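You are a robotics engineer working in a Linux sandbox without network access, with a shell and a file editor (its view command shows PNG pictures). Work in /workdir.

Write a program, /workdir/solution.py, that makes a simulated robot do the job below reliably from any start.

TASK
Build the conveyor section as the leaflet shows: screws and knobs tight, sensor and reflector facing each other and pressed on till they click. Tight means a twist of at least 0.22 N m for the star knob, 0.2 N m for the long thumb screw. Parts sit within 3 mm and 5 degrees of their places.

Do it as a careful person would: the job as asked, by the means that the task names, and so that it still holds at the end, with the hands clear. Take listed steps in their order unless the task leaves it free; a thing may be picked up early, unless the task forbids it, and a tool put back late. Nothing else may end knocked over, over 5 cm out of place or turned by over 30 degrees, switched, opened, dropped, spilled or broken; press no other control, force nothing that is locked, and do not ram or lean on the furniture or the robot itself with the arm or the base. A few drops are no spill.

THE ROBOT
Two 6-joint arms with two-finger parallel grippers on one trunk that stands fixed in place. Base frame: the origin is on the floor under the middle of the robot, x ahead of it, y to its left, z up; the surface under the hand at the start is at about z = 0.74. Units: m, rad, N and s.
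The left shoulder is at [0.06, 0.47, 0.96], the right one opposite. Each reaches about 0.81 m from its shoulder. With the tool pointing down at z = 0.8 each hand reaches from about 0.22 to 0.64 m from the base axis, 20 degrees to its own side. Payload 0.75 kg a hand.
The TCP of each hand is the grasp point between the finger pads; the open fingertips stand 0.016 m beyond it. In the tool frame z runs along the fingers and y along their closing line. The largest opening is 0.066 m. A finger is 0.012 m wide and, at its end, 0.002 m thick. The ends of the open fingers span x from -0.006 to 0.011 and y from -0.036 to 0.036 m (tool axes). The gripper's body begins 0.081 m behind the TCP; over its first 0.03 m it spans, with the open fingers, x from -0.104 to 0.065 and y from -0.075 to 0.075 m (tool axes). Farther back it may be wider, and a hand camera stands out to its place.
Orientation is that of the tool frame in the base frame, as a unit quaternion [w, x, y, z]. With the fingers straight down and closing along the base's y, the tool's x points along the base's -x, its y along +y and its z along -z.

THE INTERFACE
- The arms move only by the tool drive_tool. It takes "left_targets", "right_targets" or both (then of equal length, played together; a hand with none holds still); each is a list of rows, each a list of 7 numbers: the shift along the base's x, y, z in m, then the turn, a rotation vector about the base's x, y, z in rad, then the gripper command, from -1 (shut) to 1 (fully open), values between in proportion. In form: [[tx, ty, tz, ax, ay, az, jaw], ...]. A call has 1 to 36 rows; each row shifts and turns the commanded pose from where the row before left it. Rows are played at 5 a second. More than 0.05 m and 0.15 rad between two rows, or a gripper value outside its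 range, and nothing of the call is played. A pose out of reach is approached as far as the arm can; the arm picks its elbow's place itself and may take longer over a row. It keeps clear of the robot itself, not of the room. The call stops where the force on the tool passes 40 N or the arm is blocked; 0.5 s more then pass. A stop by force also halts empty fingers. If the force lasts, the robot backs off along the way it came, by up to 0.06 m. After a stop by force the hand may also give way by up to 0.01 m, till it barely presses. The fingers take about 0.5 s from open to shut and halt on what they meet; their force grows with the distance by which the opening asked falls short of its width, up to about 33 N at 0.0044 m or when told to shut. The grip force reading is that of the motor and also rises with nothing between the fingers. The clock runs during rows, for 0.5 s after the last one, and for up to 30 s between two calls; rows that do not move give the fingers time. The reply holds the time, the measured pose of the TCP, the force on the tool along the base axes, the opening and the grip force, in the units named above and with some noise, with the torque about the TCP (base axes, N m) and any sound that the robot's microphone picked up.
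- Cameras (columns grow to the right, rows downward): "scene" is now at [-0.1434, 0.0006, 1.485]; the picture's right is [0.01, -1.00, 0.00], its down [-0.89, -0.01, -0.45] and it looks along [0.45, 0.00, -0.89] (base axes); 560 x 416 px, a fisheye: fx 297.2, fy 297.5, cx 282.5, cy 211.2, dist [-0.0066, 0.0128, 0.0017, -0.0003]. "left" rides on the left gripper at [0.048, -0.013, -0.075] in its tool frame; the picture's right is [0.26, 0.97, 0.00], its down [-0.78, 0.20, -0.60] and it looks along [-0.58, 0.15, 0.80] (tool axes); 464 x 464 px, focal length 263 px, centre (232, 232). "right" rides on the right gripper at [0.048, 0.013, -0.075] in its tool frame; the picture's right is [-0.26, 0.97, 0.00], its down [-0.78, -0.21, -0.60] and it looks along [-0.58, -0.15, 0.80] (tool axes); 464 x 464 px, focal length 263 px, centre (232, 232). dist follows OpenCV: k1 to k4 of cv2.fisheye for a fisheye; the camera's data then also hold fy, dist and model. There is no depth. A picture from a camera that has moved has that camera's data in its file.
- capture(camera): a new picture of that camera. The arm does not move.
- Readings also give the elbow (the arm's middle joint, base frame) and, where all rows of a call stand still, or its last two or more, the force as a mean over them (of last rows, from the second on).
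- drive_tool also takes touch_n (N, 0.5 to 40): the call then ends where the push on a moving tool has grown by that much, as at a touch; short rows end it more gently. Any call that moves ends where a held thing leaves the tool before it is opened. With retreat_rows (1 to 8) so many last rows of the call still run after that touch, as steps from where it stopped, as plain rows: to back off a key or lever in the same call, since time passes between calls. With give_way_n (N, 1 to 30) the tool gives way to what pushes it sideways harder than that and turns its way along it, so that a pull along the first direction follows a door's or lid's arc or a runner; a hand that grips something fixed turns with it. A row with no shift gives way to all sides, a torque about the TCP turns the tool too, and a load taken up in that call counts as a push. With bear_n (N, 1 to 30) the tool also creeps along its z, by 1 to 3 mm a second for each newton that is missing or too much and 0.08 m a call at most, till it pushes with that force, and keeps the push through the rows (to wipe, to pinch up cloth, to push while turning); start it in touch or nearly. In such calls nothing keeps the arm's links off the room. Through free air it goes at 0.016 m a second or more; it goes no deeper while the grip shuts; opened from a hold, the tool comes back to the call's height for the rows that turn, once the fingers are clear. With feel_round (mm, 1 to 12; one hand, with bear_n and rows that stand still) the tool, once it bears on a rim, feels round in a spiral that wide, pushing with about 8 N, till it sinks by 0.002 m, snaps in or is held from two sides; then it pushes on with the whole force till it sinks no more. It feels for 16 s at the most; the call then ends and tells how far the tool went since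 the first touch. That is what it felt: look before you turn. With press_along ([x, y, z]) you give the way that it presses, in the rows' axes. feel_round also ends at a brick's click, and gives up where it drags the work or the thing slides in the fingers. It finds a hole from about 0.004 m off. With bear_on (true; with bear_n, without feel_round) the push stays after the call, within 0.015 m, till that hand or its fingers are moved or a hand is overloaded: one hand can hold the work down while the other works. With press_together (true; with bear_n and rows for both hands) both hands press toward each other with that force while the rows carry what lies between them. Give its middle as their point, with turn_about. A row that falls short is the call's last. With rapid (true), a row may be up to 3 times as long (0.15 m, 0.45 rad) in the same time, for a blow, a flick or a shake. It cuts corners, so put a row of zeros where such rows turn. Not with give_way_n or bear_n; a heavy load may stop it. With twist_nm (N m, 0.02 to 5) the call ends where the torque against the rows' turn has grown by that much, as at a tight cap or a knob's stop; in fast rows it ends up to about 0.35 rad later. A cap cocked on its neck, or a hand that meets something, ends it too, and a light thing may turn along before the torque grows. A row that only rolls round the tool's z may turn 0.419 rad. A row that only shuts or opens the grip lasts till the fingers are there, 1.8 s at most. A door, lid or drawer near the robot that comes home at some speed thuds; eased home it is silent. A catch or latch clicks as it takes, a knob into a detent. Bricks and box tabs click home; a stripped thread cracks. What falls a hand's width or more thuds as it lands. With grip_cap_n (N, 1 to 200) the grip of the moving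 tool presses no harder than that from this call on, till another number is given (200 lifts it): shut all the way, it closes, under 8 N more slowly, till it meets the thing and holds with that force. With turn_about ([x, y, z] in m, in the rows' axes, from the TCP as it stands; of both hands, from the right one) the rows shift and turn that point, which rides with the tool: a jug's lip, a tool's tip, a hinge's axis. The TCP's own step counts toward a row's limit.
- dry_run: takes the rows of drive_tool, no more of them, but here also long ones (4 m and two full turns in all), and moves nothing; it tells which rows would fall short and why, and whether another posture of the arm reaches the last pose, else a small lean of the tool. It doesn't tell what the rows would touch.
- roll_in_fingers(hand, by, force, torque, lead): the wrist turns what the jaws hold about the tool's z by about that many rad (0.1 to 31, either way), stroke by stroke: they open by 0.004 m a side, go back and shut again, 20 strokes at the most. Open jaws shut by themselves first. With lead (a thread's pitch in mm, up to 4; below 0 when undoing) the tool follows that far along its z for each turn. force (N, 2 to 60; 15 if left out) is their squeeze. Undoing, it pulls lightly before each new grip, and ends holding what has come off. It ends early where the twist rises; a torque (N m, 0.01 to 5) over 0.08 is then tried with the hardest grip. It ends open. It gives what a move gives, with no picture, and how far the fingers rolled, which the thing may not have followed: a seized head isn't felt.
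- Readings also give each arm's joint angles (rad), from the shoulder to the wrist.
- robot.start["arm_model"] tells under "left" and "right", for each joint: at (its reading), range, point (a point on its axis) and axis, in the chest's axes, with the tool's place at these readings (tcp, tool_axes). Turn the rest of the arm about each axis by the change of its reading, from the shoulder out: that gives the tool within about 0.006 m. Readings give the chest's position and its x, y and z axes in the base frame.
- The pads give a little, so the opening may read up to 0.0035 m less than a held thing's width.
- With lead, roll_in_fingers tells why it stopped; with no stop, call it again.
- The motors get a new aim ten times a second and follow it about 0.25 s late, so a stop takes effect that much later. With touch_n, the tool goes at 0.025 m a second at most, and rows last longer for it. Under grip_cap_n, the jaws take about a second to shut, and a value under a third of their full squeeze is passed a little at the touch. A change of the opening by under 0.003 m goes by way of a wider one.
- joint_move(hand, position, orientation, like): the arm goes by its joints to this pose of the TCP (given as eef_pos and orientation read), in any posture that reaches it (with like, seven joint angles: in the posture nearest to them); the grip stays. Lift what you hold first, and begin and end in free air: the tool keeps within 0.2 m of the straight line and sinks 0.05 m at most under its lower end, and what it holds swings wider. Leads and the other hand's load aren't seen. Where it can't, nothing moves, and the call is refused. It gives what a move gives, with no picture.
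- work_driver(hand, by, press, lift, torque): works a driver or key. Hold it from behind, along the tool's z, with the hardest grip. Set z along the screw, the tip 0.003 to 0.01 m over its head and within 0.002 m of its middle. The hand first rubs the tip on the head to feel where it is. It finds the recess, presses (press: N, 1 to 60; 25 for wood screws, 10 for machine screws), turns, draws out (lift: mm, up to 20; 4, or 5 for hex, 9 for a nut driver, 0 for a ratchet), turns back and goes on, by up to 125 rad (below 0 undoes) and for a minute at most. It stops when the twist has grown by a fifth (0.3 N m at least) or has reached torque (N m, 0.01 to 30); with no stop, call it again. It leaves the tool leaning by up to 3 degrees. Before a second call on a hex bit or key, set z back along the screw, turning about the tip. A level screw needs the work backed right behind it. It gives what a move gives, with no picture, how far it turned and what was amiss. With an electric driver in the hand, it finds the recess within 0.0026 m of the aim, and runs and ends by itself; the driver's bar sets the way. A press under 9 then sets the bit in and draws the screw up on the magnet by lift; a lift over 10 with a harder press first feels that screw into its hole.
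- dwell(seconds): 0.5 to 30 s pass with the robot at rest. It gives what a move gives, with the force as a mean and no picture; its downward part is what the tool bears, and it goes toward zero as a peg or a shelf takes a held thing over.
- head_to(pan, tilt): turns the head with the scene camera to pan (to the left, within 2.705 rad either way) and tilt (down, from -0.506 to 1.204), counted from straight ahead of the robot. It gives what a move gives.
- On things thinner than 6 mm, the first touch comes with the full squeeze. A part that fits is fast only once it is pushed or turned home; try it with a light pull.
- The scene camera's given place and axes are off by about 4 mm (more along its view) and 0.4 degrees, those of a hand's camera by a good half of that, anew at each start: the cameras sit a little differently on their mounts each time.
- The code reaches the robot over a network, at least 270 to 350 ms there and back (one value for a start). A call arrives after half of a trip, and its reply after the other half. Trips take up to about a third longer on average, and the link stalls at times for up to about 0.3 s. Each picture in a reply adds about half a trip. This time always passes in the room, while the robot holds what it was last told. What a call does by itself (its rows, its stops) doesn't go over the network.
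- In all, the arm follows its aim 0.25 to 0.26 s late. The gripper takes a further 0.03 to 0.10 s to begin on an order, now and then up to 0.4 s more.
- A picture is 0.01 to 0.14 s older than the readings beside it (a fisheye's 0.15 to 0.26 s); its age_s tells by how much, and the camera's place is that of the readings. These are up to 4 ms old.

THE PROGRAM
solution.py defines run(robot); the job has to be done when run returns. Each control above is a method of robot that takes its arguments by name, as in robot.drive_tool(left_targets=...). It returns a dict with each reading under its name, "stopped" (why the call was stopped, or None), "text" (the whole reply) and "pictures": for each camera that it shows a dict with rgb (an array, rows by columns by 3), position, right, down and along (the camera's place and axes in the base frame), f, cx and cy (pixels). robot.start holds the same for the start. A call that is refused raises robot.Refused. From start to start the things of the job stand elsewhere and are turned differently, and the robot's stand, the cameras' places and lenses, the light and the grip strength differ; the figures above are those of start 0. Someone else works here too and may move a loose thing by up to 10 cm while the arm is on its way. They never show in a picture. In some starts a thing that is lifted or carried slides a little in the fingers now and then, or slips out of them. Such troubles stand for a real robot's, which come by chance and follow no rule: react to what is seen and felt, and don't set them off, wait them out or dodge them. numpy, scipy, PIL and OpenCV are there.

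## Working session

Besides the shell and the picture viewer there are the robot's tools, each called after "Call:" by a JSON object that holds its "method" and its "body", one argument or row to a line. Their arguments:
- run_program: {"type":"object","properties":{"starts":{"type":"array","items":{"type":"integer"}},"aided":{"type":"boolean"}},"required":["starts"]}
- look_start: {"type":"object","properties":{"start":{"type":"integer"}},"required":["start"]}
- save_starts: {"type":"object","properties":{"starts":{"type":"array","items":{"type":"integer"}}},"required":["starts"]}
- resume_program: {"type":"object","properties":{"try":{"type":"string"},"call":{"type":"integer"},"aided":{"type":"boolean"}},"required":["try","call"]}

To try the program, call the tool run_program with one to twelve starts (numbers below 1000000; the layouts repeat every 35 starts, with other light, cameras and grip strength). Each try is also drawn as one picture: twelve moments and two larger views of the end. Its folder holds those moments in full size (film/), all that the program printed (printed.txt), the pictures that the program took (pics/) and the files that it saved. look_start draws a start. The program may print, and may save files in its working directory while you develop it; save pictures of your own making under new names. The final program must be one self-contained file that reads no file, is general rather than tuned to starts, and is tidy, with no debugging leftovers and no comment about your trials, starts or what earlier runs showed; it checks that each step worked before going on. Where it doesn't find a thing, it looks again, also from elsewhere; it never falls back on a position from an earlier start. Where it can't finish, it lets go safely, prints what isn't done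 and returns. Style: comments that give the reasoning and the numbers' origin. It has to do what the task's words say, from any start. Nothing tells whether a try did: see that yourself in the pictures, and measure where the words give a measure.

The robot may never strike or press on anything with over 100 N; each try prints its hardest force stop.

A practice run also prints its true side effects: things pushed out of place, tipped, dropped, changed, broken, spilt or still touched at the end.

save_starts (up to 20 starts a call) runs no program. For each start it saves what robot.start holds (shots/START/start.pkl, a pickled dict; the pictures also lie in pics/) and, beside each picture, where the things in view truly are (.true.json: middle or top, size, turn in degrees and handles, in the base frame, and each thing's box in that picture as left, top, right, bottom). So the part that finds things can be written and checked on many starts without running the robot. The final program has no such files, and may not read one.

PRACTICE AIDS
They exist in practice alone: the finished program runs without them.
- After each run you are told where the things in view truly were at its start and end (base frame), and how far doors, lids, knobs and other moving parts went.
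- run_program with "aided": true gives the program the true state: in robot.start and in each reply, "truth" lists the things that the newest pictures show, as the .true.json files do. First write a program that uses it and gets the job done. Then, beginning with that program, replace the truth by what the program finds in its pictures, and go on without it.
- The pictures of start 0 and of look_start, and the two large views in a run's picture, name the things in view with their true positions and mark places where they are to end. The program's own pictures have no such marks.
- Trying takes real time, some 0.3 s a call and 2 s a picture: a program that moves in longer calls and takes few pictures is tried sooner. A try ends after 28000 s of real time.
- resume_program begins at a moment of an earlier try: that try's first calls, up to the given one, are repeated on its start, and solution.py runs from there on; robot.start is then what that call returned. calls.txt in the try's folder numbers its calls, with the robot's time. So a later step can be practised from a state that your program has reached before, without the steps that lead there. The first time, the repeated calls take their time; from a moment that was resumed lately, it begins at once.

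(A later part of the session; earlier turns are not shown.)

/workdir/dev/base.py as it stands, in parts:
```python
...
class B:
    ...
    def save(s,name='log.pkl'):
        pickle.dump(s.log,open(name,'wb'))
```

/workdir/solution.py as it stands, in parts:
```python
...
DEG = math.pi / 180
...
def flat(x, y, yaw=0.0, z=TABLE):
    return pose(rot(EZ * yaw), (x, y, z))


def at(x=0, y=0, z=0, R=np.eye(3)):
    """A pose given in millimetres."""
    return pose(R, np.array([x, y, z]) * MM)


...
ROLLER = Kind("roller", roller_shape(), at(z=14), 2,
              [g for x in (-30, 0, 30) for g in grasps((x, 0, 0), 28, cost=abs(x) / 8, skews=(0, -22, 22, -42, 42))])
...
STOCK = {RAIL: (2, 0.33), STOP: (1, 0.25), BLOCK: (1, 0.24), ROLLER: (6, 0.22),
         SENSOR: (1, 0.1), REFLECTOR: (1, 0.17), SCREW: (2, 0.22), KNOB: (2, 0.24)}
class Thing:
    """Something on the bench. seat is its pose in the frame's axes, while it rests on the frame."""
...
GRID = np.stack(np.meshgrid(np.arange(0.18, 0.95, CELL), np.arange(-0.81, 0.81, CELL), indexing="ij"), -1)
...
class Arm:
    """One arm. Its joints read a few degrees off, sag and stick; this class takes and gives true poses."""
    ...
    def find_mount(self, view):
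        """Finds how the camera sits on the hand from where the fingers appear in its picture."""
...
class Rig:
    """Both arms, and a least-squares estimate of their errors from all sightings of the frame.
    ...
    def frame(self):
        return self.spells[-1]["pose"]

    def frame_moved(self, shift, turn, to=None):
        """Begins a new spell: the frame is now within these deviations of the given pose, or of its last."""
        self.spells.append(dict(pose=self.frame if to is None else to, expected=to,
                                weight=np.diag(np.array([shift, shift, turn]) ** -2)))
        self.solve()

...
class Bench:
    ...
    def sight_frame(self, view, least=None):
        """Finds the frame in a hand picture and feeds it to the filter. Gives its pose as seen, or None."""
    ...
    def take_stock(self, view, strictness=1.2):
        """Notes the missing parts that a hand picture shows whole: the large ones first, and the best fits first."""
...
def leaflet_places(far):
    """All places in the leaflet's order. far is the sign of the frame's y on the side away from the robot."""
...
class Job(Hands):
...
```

View /tmp/a.png

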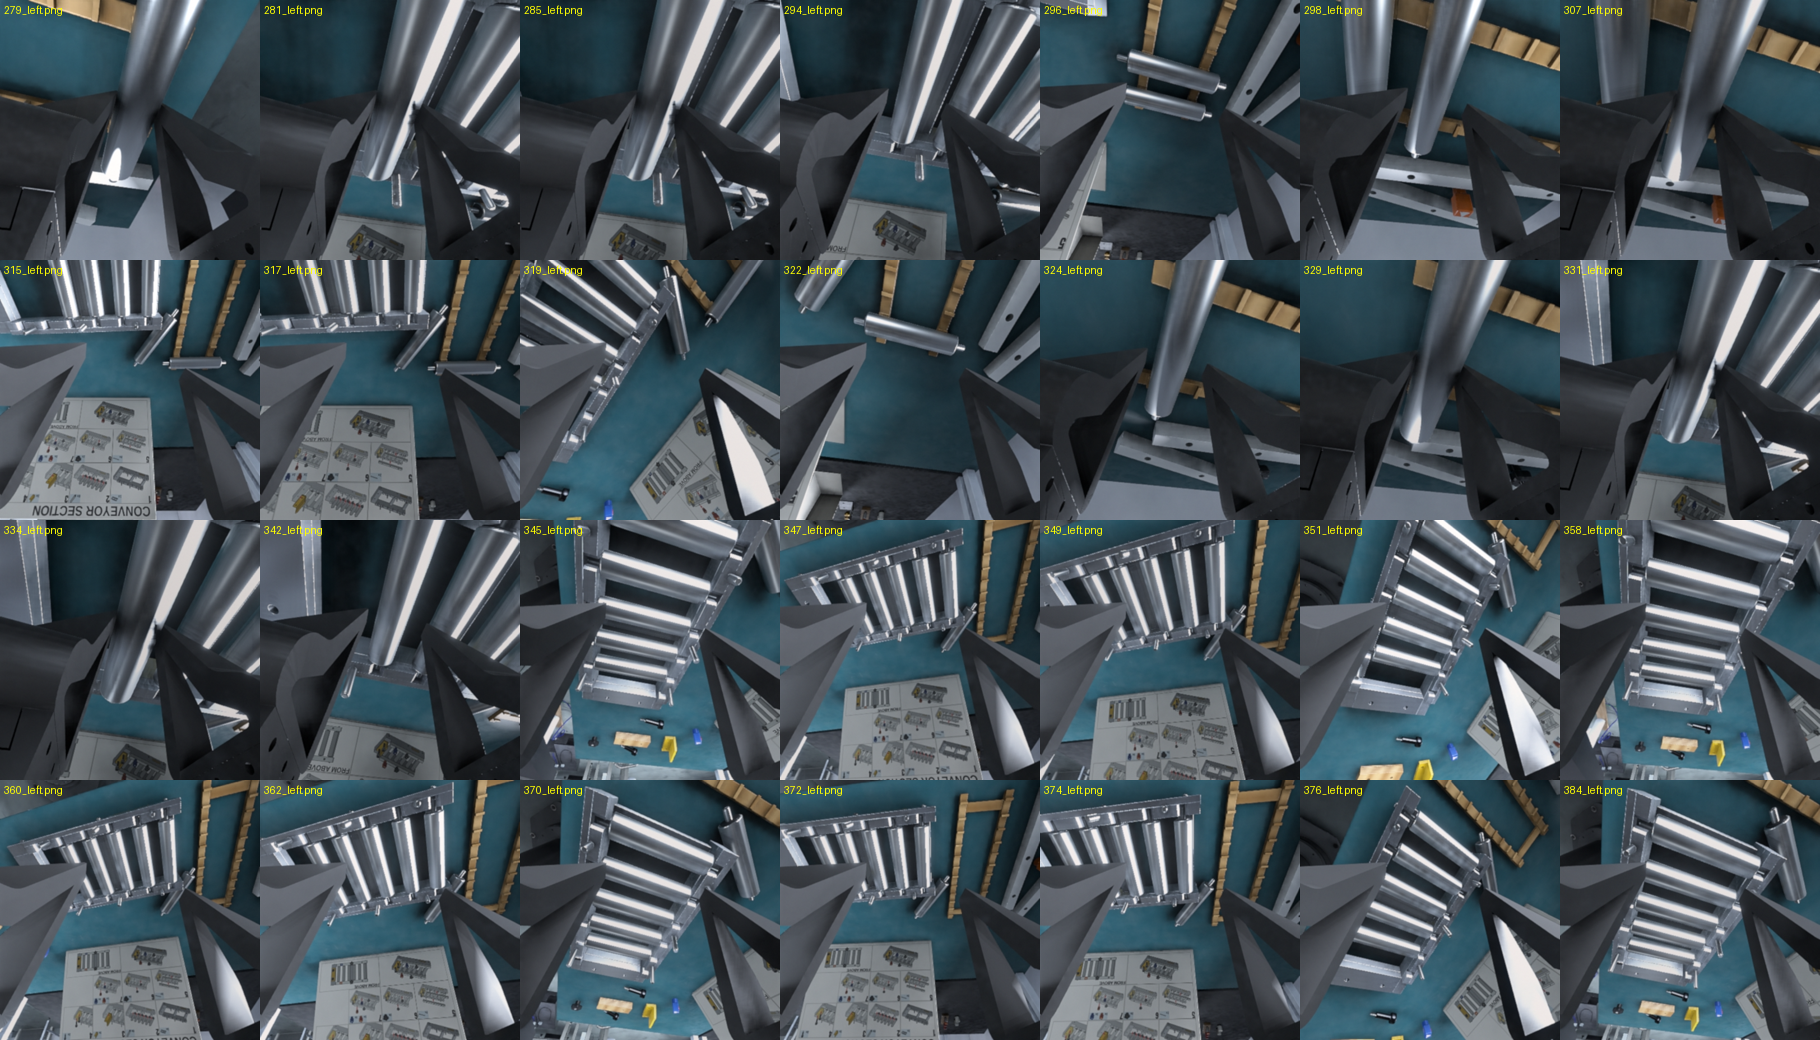

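View /tmp/b.png

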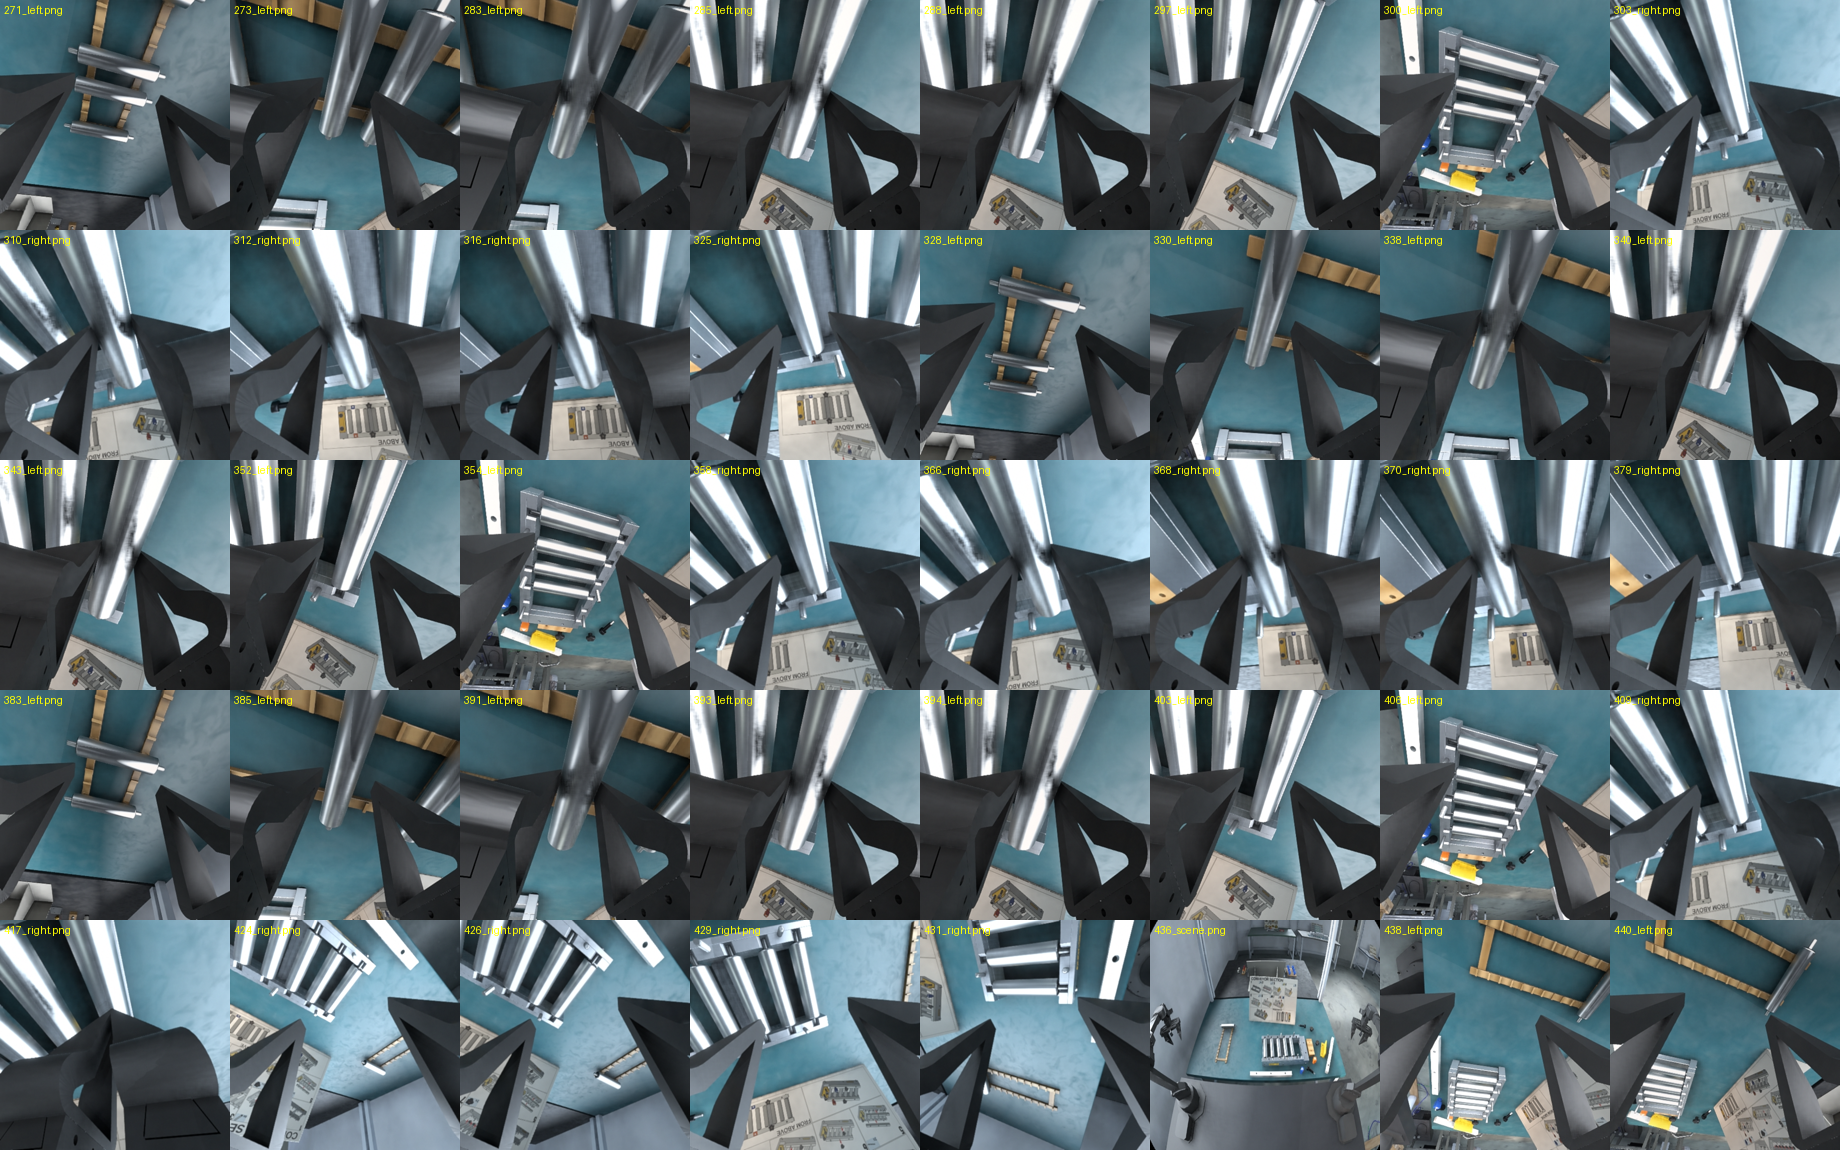

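```bash
cd /workdir; sed -n 9,119p src/p5_robot.py; sed -n 280,359p src/p5_robot.py; sed -n 14,29p src/p8_job.py; sed -n 48,58p src/p8_job.py; sed -n 12,56p src/p3_parts.py; nproc
```

```text
class Trouble(Exception):
    """A step has failed; its caller tries again or reports it."""


def finger_lines(width):
    """The straight edges of both fingers in the tool frame, fitted to hand-camera pictures at six openings."""
    s = Shape(3)
    for m in (-1, 1):
        y = width / MM / 2 + 0.12
        s.path((8.3, m * y, 15.9), (-1.9, m * y, 15.9), (-25.3, m * (y + 6.4), -50))
        s.path((8.3, m * (y + 1), 15.9), (15.25, m * (y + 17.5), -20))
    return s


def finger_solids(width):
    """Corner points (tool frame) of each finger's wedge and of the block that carries it."""
    wedge = [(8.3, 0, 15.9), (-1.9, 0, 15.9), (8.3, 1, 15.9), (-30, 7.7, -63), (21, 31, -50), (21, 5, -50), (-30, 40, -63)]
    block = [(x, y, z) for y in (6, 48) for x, z in ((20, -41), (28, -47), (33, -54), (33, -60), (20, -66), (-12, -70))]
    return [(np.array(corners) * MM + (0, width / 2, 0)) * (1, m, 1) for m in (-1, 1) for corners in (wedge, block)]


class Arm:
    """One arm. Its joints read a few degrees off, sag and stick; this class takes and gives true poses."""

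    def __init__(self, rig, side):
        self.rig, self.side = rig, side
        self.offset = np.zeros(6)  # true joint angles less their readings
        m = SIGN[side]
        self.told_shoulder = np.array([0.06, 0.47 * m, 0.96])
        self.shoulder = self.told_shoulder.copy()  # where it must be for the true joint angles to fit
        self.told_mount = at(47.7, -12.67 * m, -75.25, rot(EZ * (90 - 14.866 * m) * DEG) @ rot(EX * -36.664 * DEG))
        self.mount = self.told_mount  # the camera's true pose in the tool frame
        self.mount_score = 0.4
        self.aim = self.told_joints()  # the joint angles that the commanded pose stands for
        self.jaw = 1.0
        self.thing = None  # the part that it holds
        self.held = self.gripped = None  # that part's pose in the tool frame: as last seen, and as first gripped
        self.origin = None  # where it was taken from
        self.grip_width = 0.0
        self.keenness = 0.6  # the score that a true fit reaches with this camera in this light
        self.trim = np.zeros((6, 2))  # per joint: corrections to the modelled sag and friction
        self.trim_spread = np.tile(np.diag([4e-3, 2e-3]) ** 2, (6, 1, 1))

    # -- what is read

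    def reading(self, name):
        return np.array(self.rig.last[f"{self.side}_{name}"], float)

    def told_joints(self):
        """Joint readings, sharpened with the TCP reading, which has one more decimal."""
        m = -SIGN[self.side]
        q = self.reading("joint angles")[[0, 1, 3, 4, 5, 6]] * (m, 1, 1, m, 1, m)
        T, J = forward(self.told_shoulder, q)
        w, x, y, z = self.reading("orientation")
        told = pose(Rotation.from_quat([x, y, z, w]).as_matrix(), self.reading("eef_pos"))
        scale = np.repeat([1 / 5e-5, 1 / 6e-4], 3)
        A = np.vstack([J * scale[:, None], np.eye(6) / 4e-4])
        return q + np.linalg.lstsq(A, np.r_[gap(told, T) * scale, np.zeros(6)], rcond=None)[0]

    def joints(self):
        return self.told_joints() + self.offset

    def tool(self):
        return forward(self.shoulder, self.joints())[0]

    def stretch(self, T):
        """Distance from shoulder to wrist; the straight arm has 0.606 m."""
        return norm(T[:3, 3] - HAND * T[:3, 2] - self.shoulder)

    def azimuth(self, point):
        return math.atan2(point[1] - self.shoulder[1], point[0] - self.shoulder[0])

    def width(self):
        return float(self.reading("gripper_width"))

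    def look(self):
        view = View(self.rig.call("capture", camera=self.side)["pictures"][self.side])
        view.told_joints = inverse(self.told_shoulder, view.T @ inv(self.told_mount))
        view.side, view.width = self.side, self.width()
        self.place_view(view)
        for solid in finger_solids(view.width):
            corners = view.pixels(carry(view.tool, solid)).clip(-2000, 2500)
            cv2.fillConvexPoly(view.blind, cv2.convexHull(corners.astype(np.int32)), 1)
        view.blind = cv2.dilate(view.blind, np.ones((7, 7), np.uint8))
        return view

    def place_view(self, view):
        view.tool = forward(self.shoulder, view.told_joints + self.offset)[0]
        view.T = view.tool @ self.mount

    def find_mount(self, view):
        """Finds how the camera sits on the hand from where the fingers appear in its picture."""
        lines, blind = finger_lines(view.width), view.blind
        view.blind, view.T = np.zeros_like(blind), self.told_mount
        grid = np.arange(-8.25, 8.3, 0.75) * MM  # it sits up to 6 mm from its given place
        slides = np.array([(x, y, z) for x in grid for y in grid for z in grid[::2]])
        scores = view.agreement(lines.points + slides[:, None], lines.tangents)
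        eye = self.told_mount[:3, 3]
        lines.points = lines.points - eye  # so that the fit turns about the camera
        for _ in range(5):
            slide = slides[np.argmax(scores)]
            scores[np.linalg.norm(slides - slide, axis=1) < 2.5 * MM] = -1
            found = fit(view, lines, pose(p=eye + slide), spread(2.5, 0.2), pose(p=eye), (5, 3, 2, 1.5, 1.0, 1.0))
            if found.score > self.mount_score:
                self.mount, self.mount_score = inv(found.T @ pose(p=-eye)) @ self.told_mount, found.score
        say("   mount", self.side, "%.2f" % self.mount_score, mmdeg(gap(self.mount, self.told_mount)))
        view.blind = blind
        self.place_view(view)

    # -- moving

class Rig:
    """Both arms, and a least-squares estimate of their errors from all sightings of the frame.
    Each arm has nine unknowns (six joint offsets and its shoulder's place); the frame has three
    for each spell in which it stood still."""

    def __init__(self, robot):
        self.robot, self.last = robot, robot.start
        self.arms = {side: Arm(self, side) for side in SIGN}
        self.spells, self.sightings = [], []
        self.doubt = None
        self.heard = ""  # all sounds since this was last cleared

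    def call(self, name, **arguments):
        try:
            reply = getattr(self.robot, name)(**arguments)
        except self.robot.Refused as refusal:
            raise Trouble(f"a move was refused ({refusal})") from None
        self.last = {**self.last, **reply}
        self.heard += f" {reply.get('heard') or ''}"
        return reply

    @property
    def frame(self):
        return self.spells[-1]["pose"]

    def frame_moved(self, shift, turn, to=None):
        """Begins a new spell: the frame is now within these deviations of the given pose, or of its last."""
        self.spells.append(dict(pose=self.frame if to is None else to, expected=to,
                                weight=np.diag(np.array([shift, shift, turn]) ** -2)))
        self.solve()

    def effects(self, arm, told_joints, spell):
        """The camera's pose, and how the unknowns nudge the frame as seen by it against its estimate."""
        tool, J = forward(arm.shoulder, told_joints + arm.offset)
        lever = np.eye(6)
        lever[:3, 3:] = np.cross(np.eye(3), self.spells[spell]["pose"][:3, 3] - tool[:3, 3]).T
        H, k = np.zeros((6, 18 + 3 * len(self.spells))), 9 * (arm.side == "right")
        H[:, k:k + 9] = np.c_[lever @ J, np.eye(6, 3)]
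        H[PLANAR, 18 + 3 * spell + np.arange(3)] = -1
        return tool @ arm.mount, H

    def frame_prior(self, view):
        H = self.effects(self.arms[view.side], view.told_joints, len(self.spells) - 1)[1]
        return np.linalg.inv(H @ self.doubt @ H.T + UNEXPLAINED)

    def absorb(self, view, found):
        weight = found.sureness @ np.linalg.inv(np.eye(6) + UNEXPLAINED @ found.sureness)
        self.sightings.append((self.arms[view.side], view.told_joints, len(self.spells) - 1,
                               inv(view.T) @ found.T, weight))
        self.solve()
        self.arms[view.side].place_view(view)

    def solve(self):
        unknowns = np.eye(18 + 3 * len(self.spells))
        for _ in range(4):
            terms = []  # (residual, its derivative by the unknowns, weight)
            for k, arm in zip((0, 9), self.arms.values()):
                # The priors follow the robot's description: the tool is turned by 2 to 6 degrees from its reading
                # but lies within some millimetres of it, so the error must be mostly in the wrist's joints.
                terms.append((arm.offset, unknowns[k:k + 6], np.diag((np.array([1, 0.6, 0.7, 3, 3, 3]) * DEG) ** -2)))
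                ahead = pose(DOWN, (0.45, arm.told_shoulder[1], 0.8))
                T, J = forward(arm.shoulder, inverse(arm.told_shoulder, ahead) + arm.offset)
                terms.append((gap(T, ahead)[:3], np.c_[J[:3], np.eye(3)] @ unknowns[k:k + 9], np.eye(3) / 0.005 ** 2))
            for k, spell in enumerate(self.spells):
                H, expected = unknowns[18 + 3 * k:21 + 3 * k], spell["expected"]
                if expected is None:
                    H, expected = H - unknowns[15 + 3 * k:18 + 3 * k], self.spells[k - 1]["pose"]
                terms.append((gap(spell["pose"], expected)[PLANAR], H, spell["weight"]))
            for arm, told_joints, k, seen, weight in self.sightings:
                camera, H = self.effects(arm, told_joints, k)
                terms.append((gap(camera @ seen, self.spells[k]["pose"]), H, weight))
            self.doubt = np.linalg.inv(sum(H.T @ W @ H for _, H, W in terms))
            step = -self.doubt @ sum(H.T @ W @ r for r, H, W in terms)
            for k, arm in zip((0, 9), self.arms.values()):
                arm.offset, arm.shoulder = arm.offset + step[k:k + 6], arm.shoulder + step[k + 6:k + 9]
            for spell, (x, y, turn) in zip(self.spells, step[18:].reshape(-1, 3)):
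                spell["pose"] = nudged(spell["pose"], np.array([x, y, 0, 0, 0, turn]))
            if np.abs(step).max() < 2e-4:
                break



def leaflet_places(far):
    """All places in the leaflet's order. far is the sign of the frame's y on the side away from the robot."""
    across = rot(EZ * 90 * DEG)
    sides = ((far, "far"), (-far, "near"))
    places = [Place(f"roller {k + 1}", ROLLER, at(x, 0, AXLE_Z, across), 0.0143) for k, x in enumerate(SLOTS[::far])]
    places += [Place("end stop", STOP, at(HOLE_X, 0, PLATE_TOP), 0)]
    places += [Place(f"{name} thumb screw", SCREW, at(HOLE_X, m * HOLE_Y, PLATE_TOP), 0.008) for m, name in sides]
    places += [Place(f"{name} rail", RAIL, at(STUD, m * WALL_Y, WALL_TOP), 0.034) for m, name in sides]
    places += [Place(f"{name} star knob", KNOB, at(STUD, m * WALL_Y, STUD_TOP - 1.5), 0.0015) for m, name in sides]
    eyes = {-1: Place("light sensor", SENSOR, at(SENSOR_PIN, -WALL_Y, RAIL_TOP, across), 0.012),
            1: Place("reflector", REFLECTOR, at(SENSOR_PIN, WALL_Y, RAIL_TOP, across.T), 0.012)}
    return places + [eyes[m] for m, _ in sides]


class Job(Hands):
    def __init__(self, robot):
        super().__init__(Rig(robot))
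        self.places, self.fitted = [], {}  # the fitted parts go by their places' names
        self.stalls = dict.fromkeys(SIGN, 0)  # how often each arm has failed to move the frame
        self.slack = 0.001  # how far a screw or knob may be beyond UPRIGHT_REACH
        self.hunts = 0  # counted so that each looks from other sides
        self.staying = []  # parts for which no other place was found; the frame has to keep clear of them

    # -- step 1: the frame

def frame_shape():
    s = Shape(5)
    for m in (-1, 1):
        inner, outer, back = m * 65.8, m * 88, m * 80  # a wall's two faces, and the back of its slots
        s.box((-173, inner, 7.5), (173, outer, 41.3))
        s.box((-173, back, 39), (127, outer, WALL_TOP))
        s.path((173, outer, 7.5), (-173, outer, 7.5), (-173, outer, WALL_TOP), (127, outer, WALL_TOP),
               (127, outer, 41.3), (173, outer, 41.3), (173, outer, 7.5))
        s.path((127, inner, 7.5), (-173, inner, 7.5), (-173, inner, WALL_TOP), (-173, outer, WALL_TOP))
        s.path((127, inner, 41.3), (127, inner, WALL_TOP), (127, outer, WALL_TOP))
        ends = [-173] + [x + e * 7.5 for x in SLOTS for e in (-1, 1)] + [127]
        for a, b in zip(ends[::2], ends[1::2]):
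            s.path((a, inner, WALL_TOP), (b, inner, WALL_TOP))
            s.box((a, inner, 39), (b, outer, WALL_TOP))
            s.box((max(a - 2.8, -173), inner, 39), (min(b + 2.8, 127), outer, 52))
        for x in SLOTS:
            s.path((x - 7.5, back, WALL_TOP), (x + 7.5, back, WALL_TOP))
            s.path((x - 4.7, inner, 41.3), (x + 4.7, inner, 41.3))
            for e in (-1, 1):
                s.path((x + e * 7.5, back, WALL_TOP), (x + e * 7.5, inner, WALL_TOP),
                       (x + e * 4.7, inner, 52), (x + e * 4.7, inner, 41.3))
                s.path((x + e * 4.7, inner, 52), (x + e * 4.7, back, 52))
        for x, top, radius in ((GUIDE_PIN, 76.5, 3.75), (STUD, STUD_TOP, 3.6), (SENSOR_PIN, SENSOR_PIN_TOP, 3.75)):
            s.rod((x, m * WALL_Y, WALL_TOP), top - WALL_TOP - 0.8, radius)
            s.ring((x, m * WALL_Y, top - 0.5), radius - 0.3)
        s.ring((HOLE_X, m * HOLE_Y, PLATE_TOP), 4)
    for x in (-155, -23):  # cross members
        s.box((x - 12, -66, 9), (x + 12, 66, 25.5))
        for e in (-12, 12):
            for z in (9, 25.5):
                s.path((x + e, -66, z), (x + e, 66, z))
    s.box((127, -67, 9), (173, 67, PLATE_TOP))
    s.path((127, -66, PLATE_TOP), (127, 66, PLATE_TOP))
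    s.path((173, -88, PLATE_TOP), (173, 88, PLATE_TOP))
    return s


def roller_shape(half=61, radius=14, axle=3.6, end=78):
    s = Shape(3)
    s.rod((-half, 0, 0), 2 * half, radius, axis=0, rims=(0, 1))
    s.rod((-end, 0, 0), end - half, axle, axis=0, rims=(0,))
    s.rod((half, 0, 0), end - half, axle, axis=0, rims=(1,))
    return s


2
```

```bash
cd /workdir; python3 - <<'E'
from PIL import Image, ImageDraw
import glob
def sheet(s,lo,hi,name,w=260,c=7,step=1):
    fs=[f for f in sorted(glob.glob(f'runs/042_start{s}/pics/*.png')) if lo<=int(f.split('/')[-1][:3])<=hi][::step]
    W=Image.new('RGB',(w*c,w*((len(fs)+c-1)//c)))
    for i,f in enumerate(fs):
        im=Image.open(f).convert('RGB').resize((w,w)); ImageDraw.Draw(im).text((4,4),f.split('/')[-1],fill=(255,255,0))
        W.paste(im,(w*(i%c),w*(i//c)))
    W.save(name); print(len(fs))
sheet(1075,440,660,'/tmp/b.png',170,10)
E
```

```text
60
```

View /tmp/b.png

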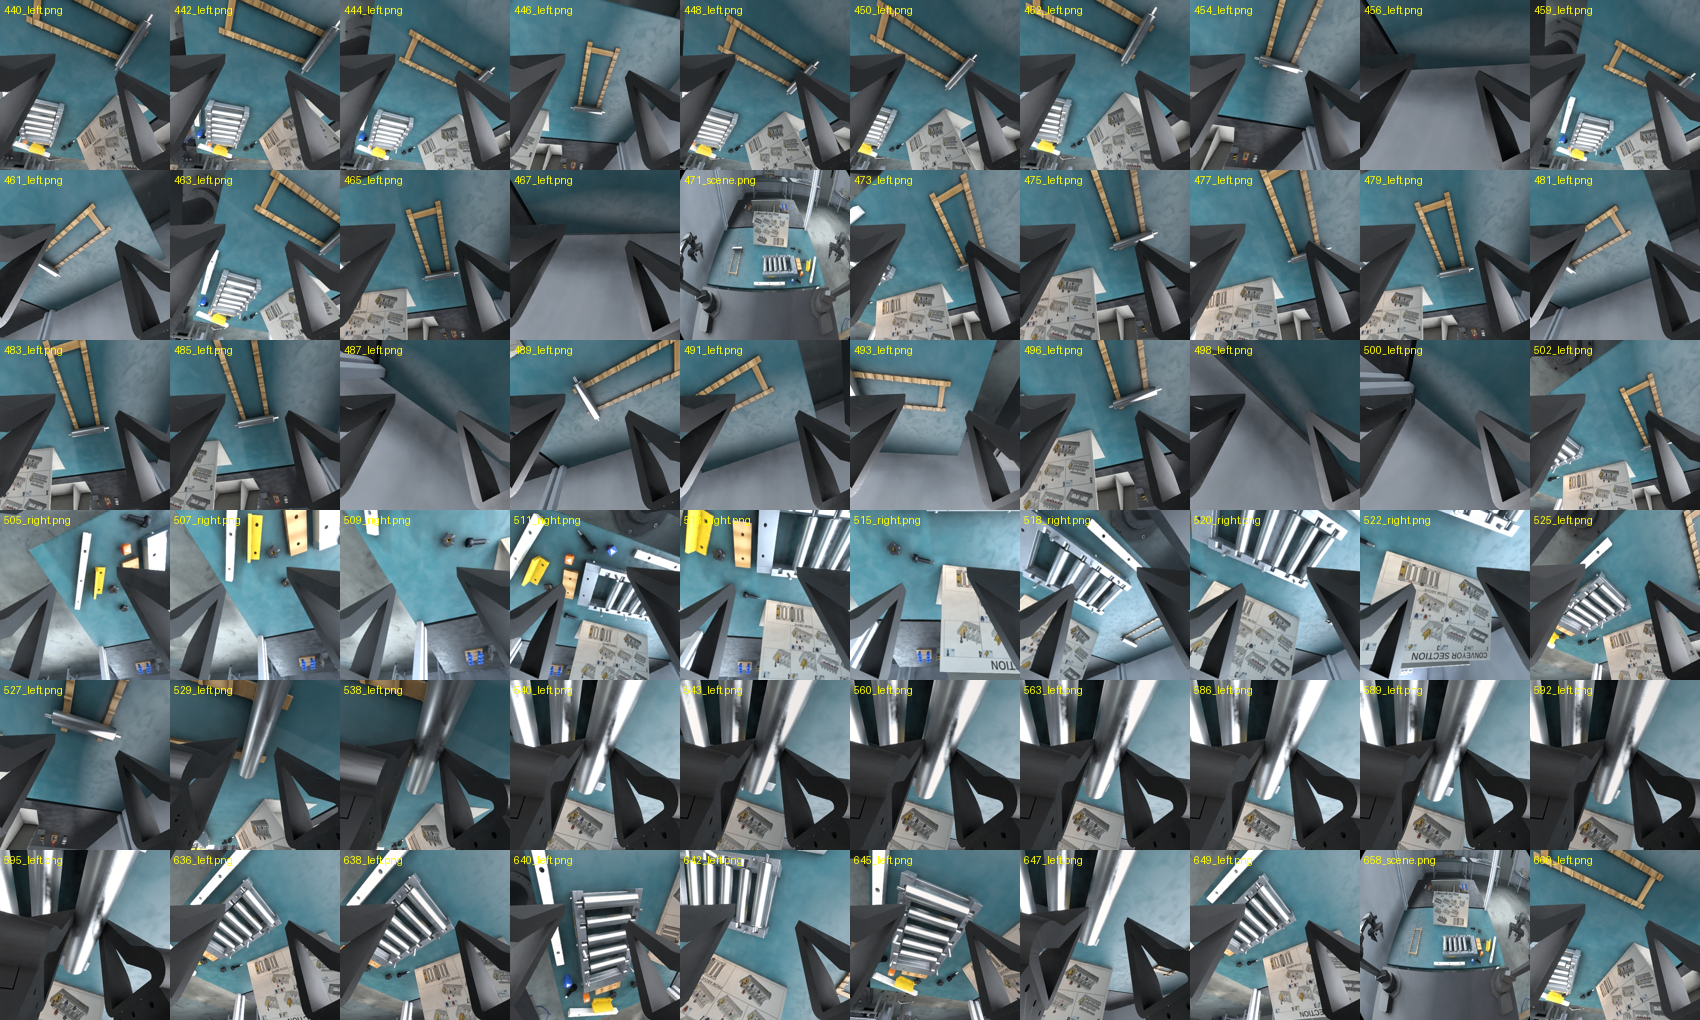

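```bash
cd /workdir; cp -r src old/src_ctx16a; cp solution.py old/solution_042.py; cat > dev/rp.py <<'E'
import sys, json, glob, os, time, numpy as np
from PIL import Image
G = {}
def say(*a): 
    if G.get('V'): print(*a)
src = ''.join(open(f).read() for f in sorted(glob.glob('/workdir/src/p*.py')))
G.update(say=say, checkpoint=lambda *a: None, mmdeg=lambda g: np.round(np.r_[g[:3]*1e3, np.degrees(g[3:])],1))
exec(compile(src, 'all', 'exec'), G); globals().update({k: v for k, v in G.items() if not k.startswith('__')})
Rig.note = lambda *a: None
Arm.told_joints = lambda self: np.zeros(6)
Arm.width = lambda self: 0.066
Arm.set_jaws = lambda *a: None
def picture(run, n):
    f = glob.glob(f'/workdir/runs/{run}/pics/{n:03d}_*.png')[0]
    d = json.load(open(f[:-3] + 'json')); d['rgb'] = np.array(Image.open(f).convert('RGB'))
    return f.split('_')[-1][:-4], d
class Dummy: start = {}; Refused = ValueError
def make(run, frame, cal, seated):
    job = Job(Dummy()); rig = job.rig; job.queue = []
    def call(name, **k):
        if name == 'capture':
            side, d = picture(run, job.queue.pop(0)); return {'pictures': {k['camera']: d}}
    rig.call = call
    job.go = lambda *a: None; job.use = lambda *a: None
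    rig.frame_moved(0.002, 0.01, flat(frame[0], frame[1], frame[2] * DEG))
    job.places = leaflet_places(int(np.sign(rig.frame[0, 1])))
    for k in seated:
        t = Thing(ROLLER, rig.frame @ job.places[k].seat); t.seat = job.places[k].seat
        job.things.append(t); job.fitted[job.places[k].name] = t
    def look(n):
        job.queue = [n]; return job.look(rig.arms[picture(run, n)[0]])
    job.at = look
    sc = {}
    for n in cal:
        v = look(n); arm = rig.arms[v.side]; arm.find_mount(v)
        r = job.sight_frame(v, 0.44); print('cal', n, v.side, r is not None, '%.2f' % v.frame_score)
        if r is not None: sc.setdefault(v.side, []).append(v.frame_score)
    for s, l in sc.items(): rig.arms[s].keenness = np.mean(l)
    job.top = (np.abs(GRID - (0.55, 0.05)) < (0.3, 0.7)).all(2)
    return job
E
cat > dev/r1.py <<'E'
exec(open('/workdir/dev/rp.py').read())
which = sys.argv[1]
if which == 'a':
    job = make('042_start1116', (0.386, 0.217, -90), [409, 401, 411, 345], range(5)); groups = [(315, 317, 319), (347, 349, 351), (411, 399, 401)]
else:
    job = make('042_start1065', (0.407, 0.141, -98), [423, 430, 425, 416], range(5)); groups = [(425, 427, 430), (439, 441, 416)]
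G['V'] = 1
for k in STOCK:
    if k is not ROLLER: STOCK[k] = (0, STOCK[k][1])
for g in groups:
    for n in g:
        job.things = job.things[:5]; print(n); job.take_stock(job.at(n))
E
(python3 dev/r1.py a > /tmp/ra.txt 2>&1 & python3 dev/r1.py b > /tmp/rb.txt 2>&1; wait); cat /tmp/ra.txt /tmp/rb.txt
```

```text
cal 409 left True 0.51
cal 401 left True 0.54
cal 411 left True 0.50
cal 345 left True 0.53
315
   merit 1.00 roller [0.50845462 0.38184515] score 0.67
317
   merit 1.26 roller [0.74753943 0.3716874 ] score 0.31
   merit 0.00 roller [0.50860928 0.38121913] score 0.64
319
   merit 2.19 roller [0.38756793 0.29157384] score 0.73
   merit 0.00 roller [0.56696862 0.48188607] score 0.52
347
   merit 0.00 roller [0.37482933 0.26341941] score 0.98
349
   merit 1.89 roller [0.38232646 0.34649226] score 0.73
   merit 0.00 roller [0.37713577 0.29175227] score 0.70
351
   merit 1.64 roller [0.37942246 0.29439336] score 0.62
   merit 0.00 roller [0.37791806 0.11153567] score 0.50
411
   merit 0.65 roller [0.50349423 0.3811708 ] score 0.59
399
   merit 1.63 roller [0.38052631 0.3417521 ] score 0.63
   merit 0.00 roller [0.50776224 0.61143423] score 0.16
401
   merit 0.00 roller [0.37745043 0.11379614] score 0.71
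cal 423 left True 0.52
cal 430 left True 0.59
cal 425 left True 0.55
cal 416 left True 0.57
425
   merit 0.07 roller [0.50711125 0.37668408] score 0.42
427
   merit 0.07 roller [0.50364447 0.37599412] score 0.40
430
   merit 1.61 roller [0.42148372 0.26764762] score 0.58
   merit 0.00 roller [0.41012466 0.21456534] score 0.44
439
   merit 0.14 roller [0.5071632  0.37609737] score 0.44
441
   merit 0.40 roller [0.72764706 0.22451381] score 0.28
416
   merit 1.92 roller [0.42023862 0.25414505] score 0.70
   merit 0.00 roller [0.76444159 0.22610846] score 0.48
```

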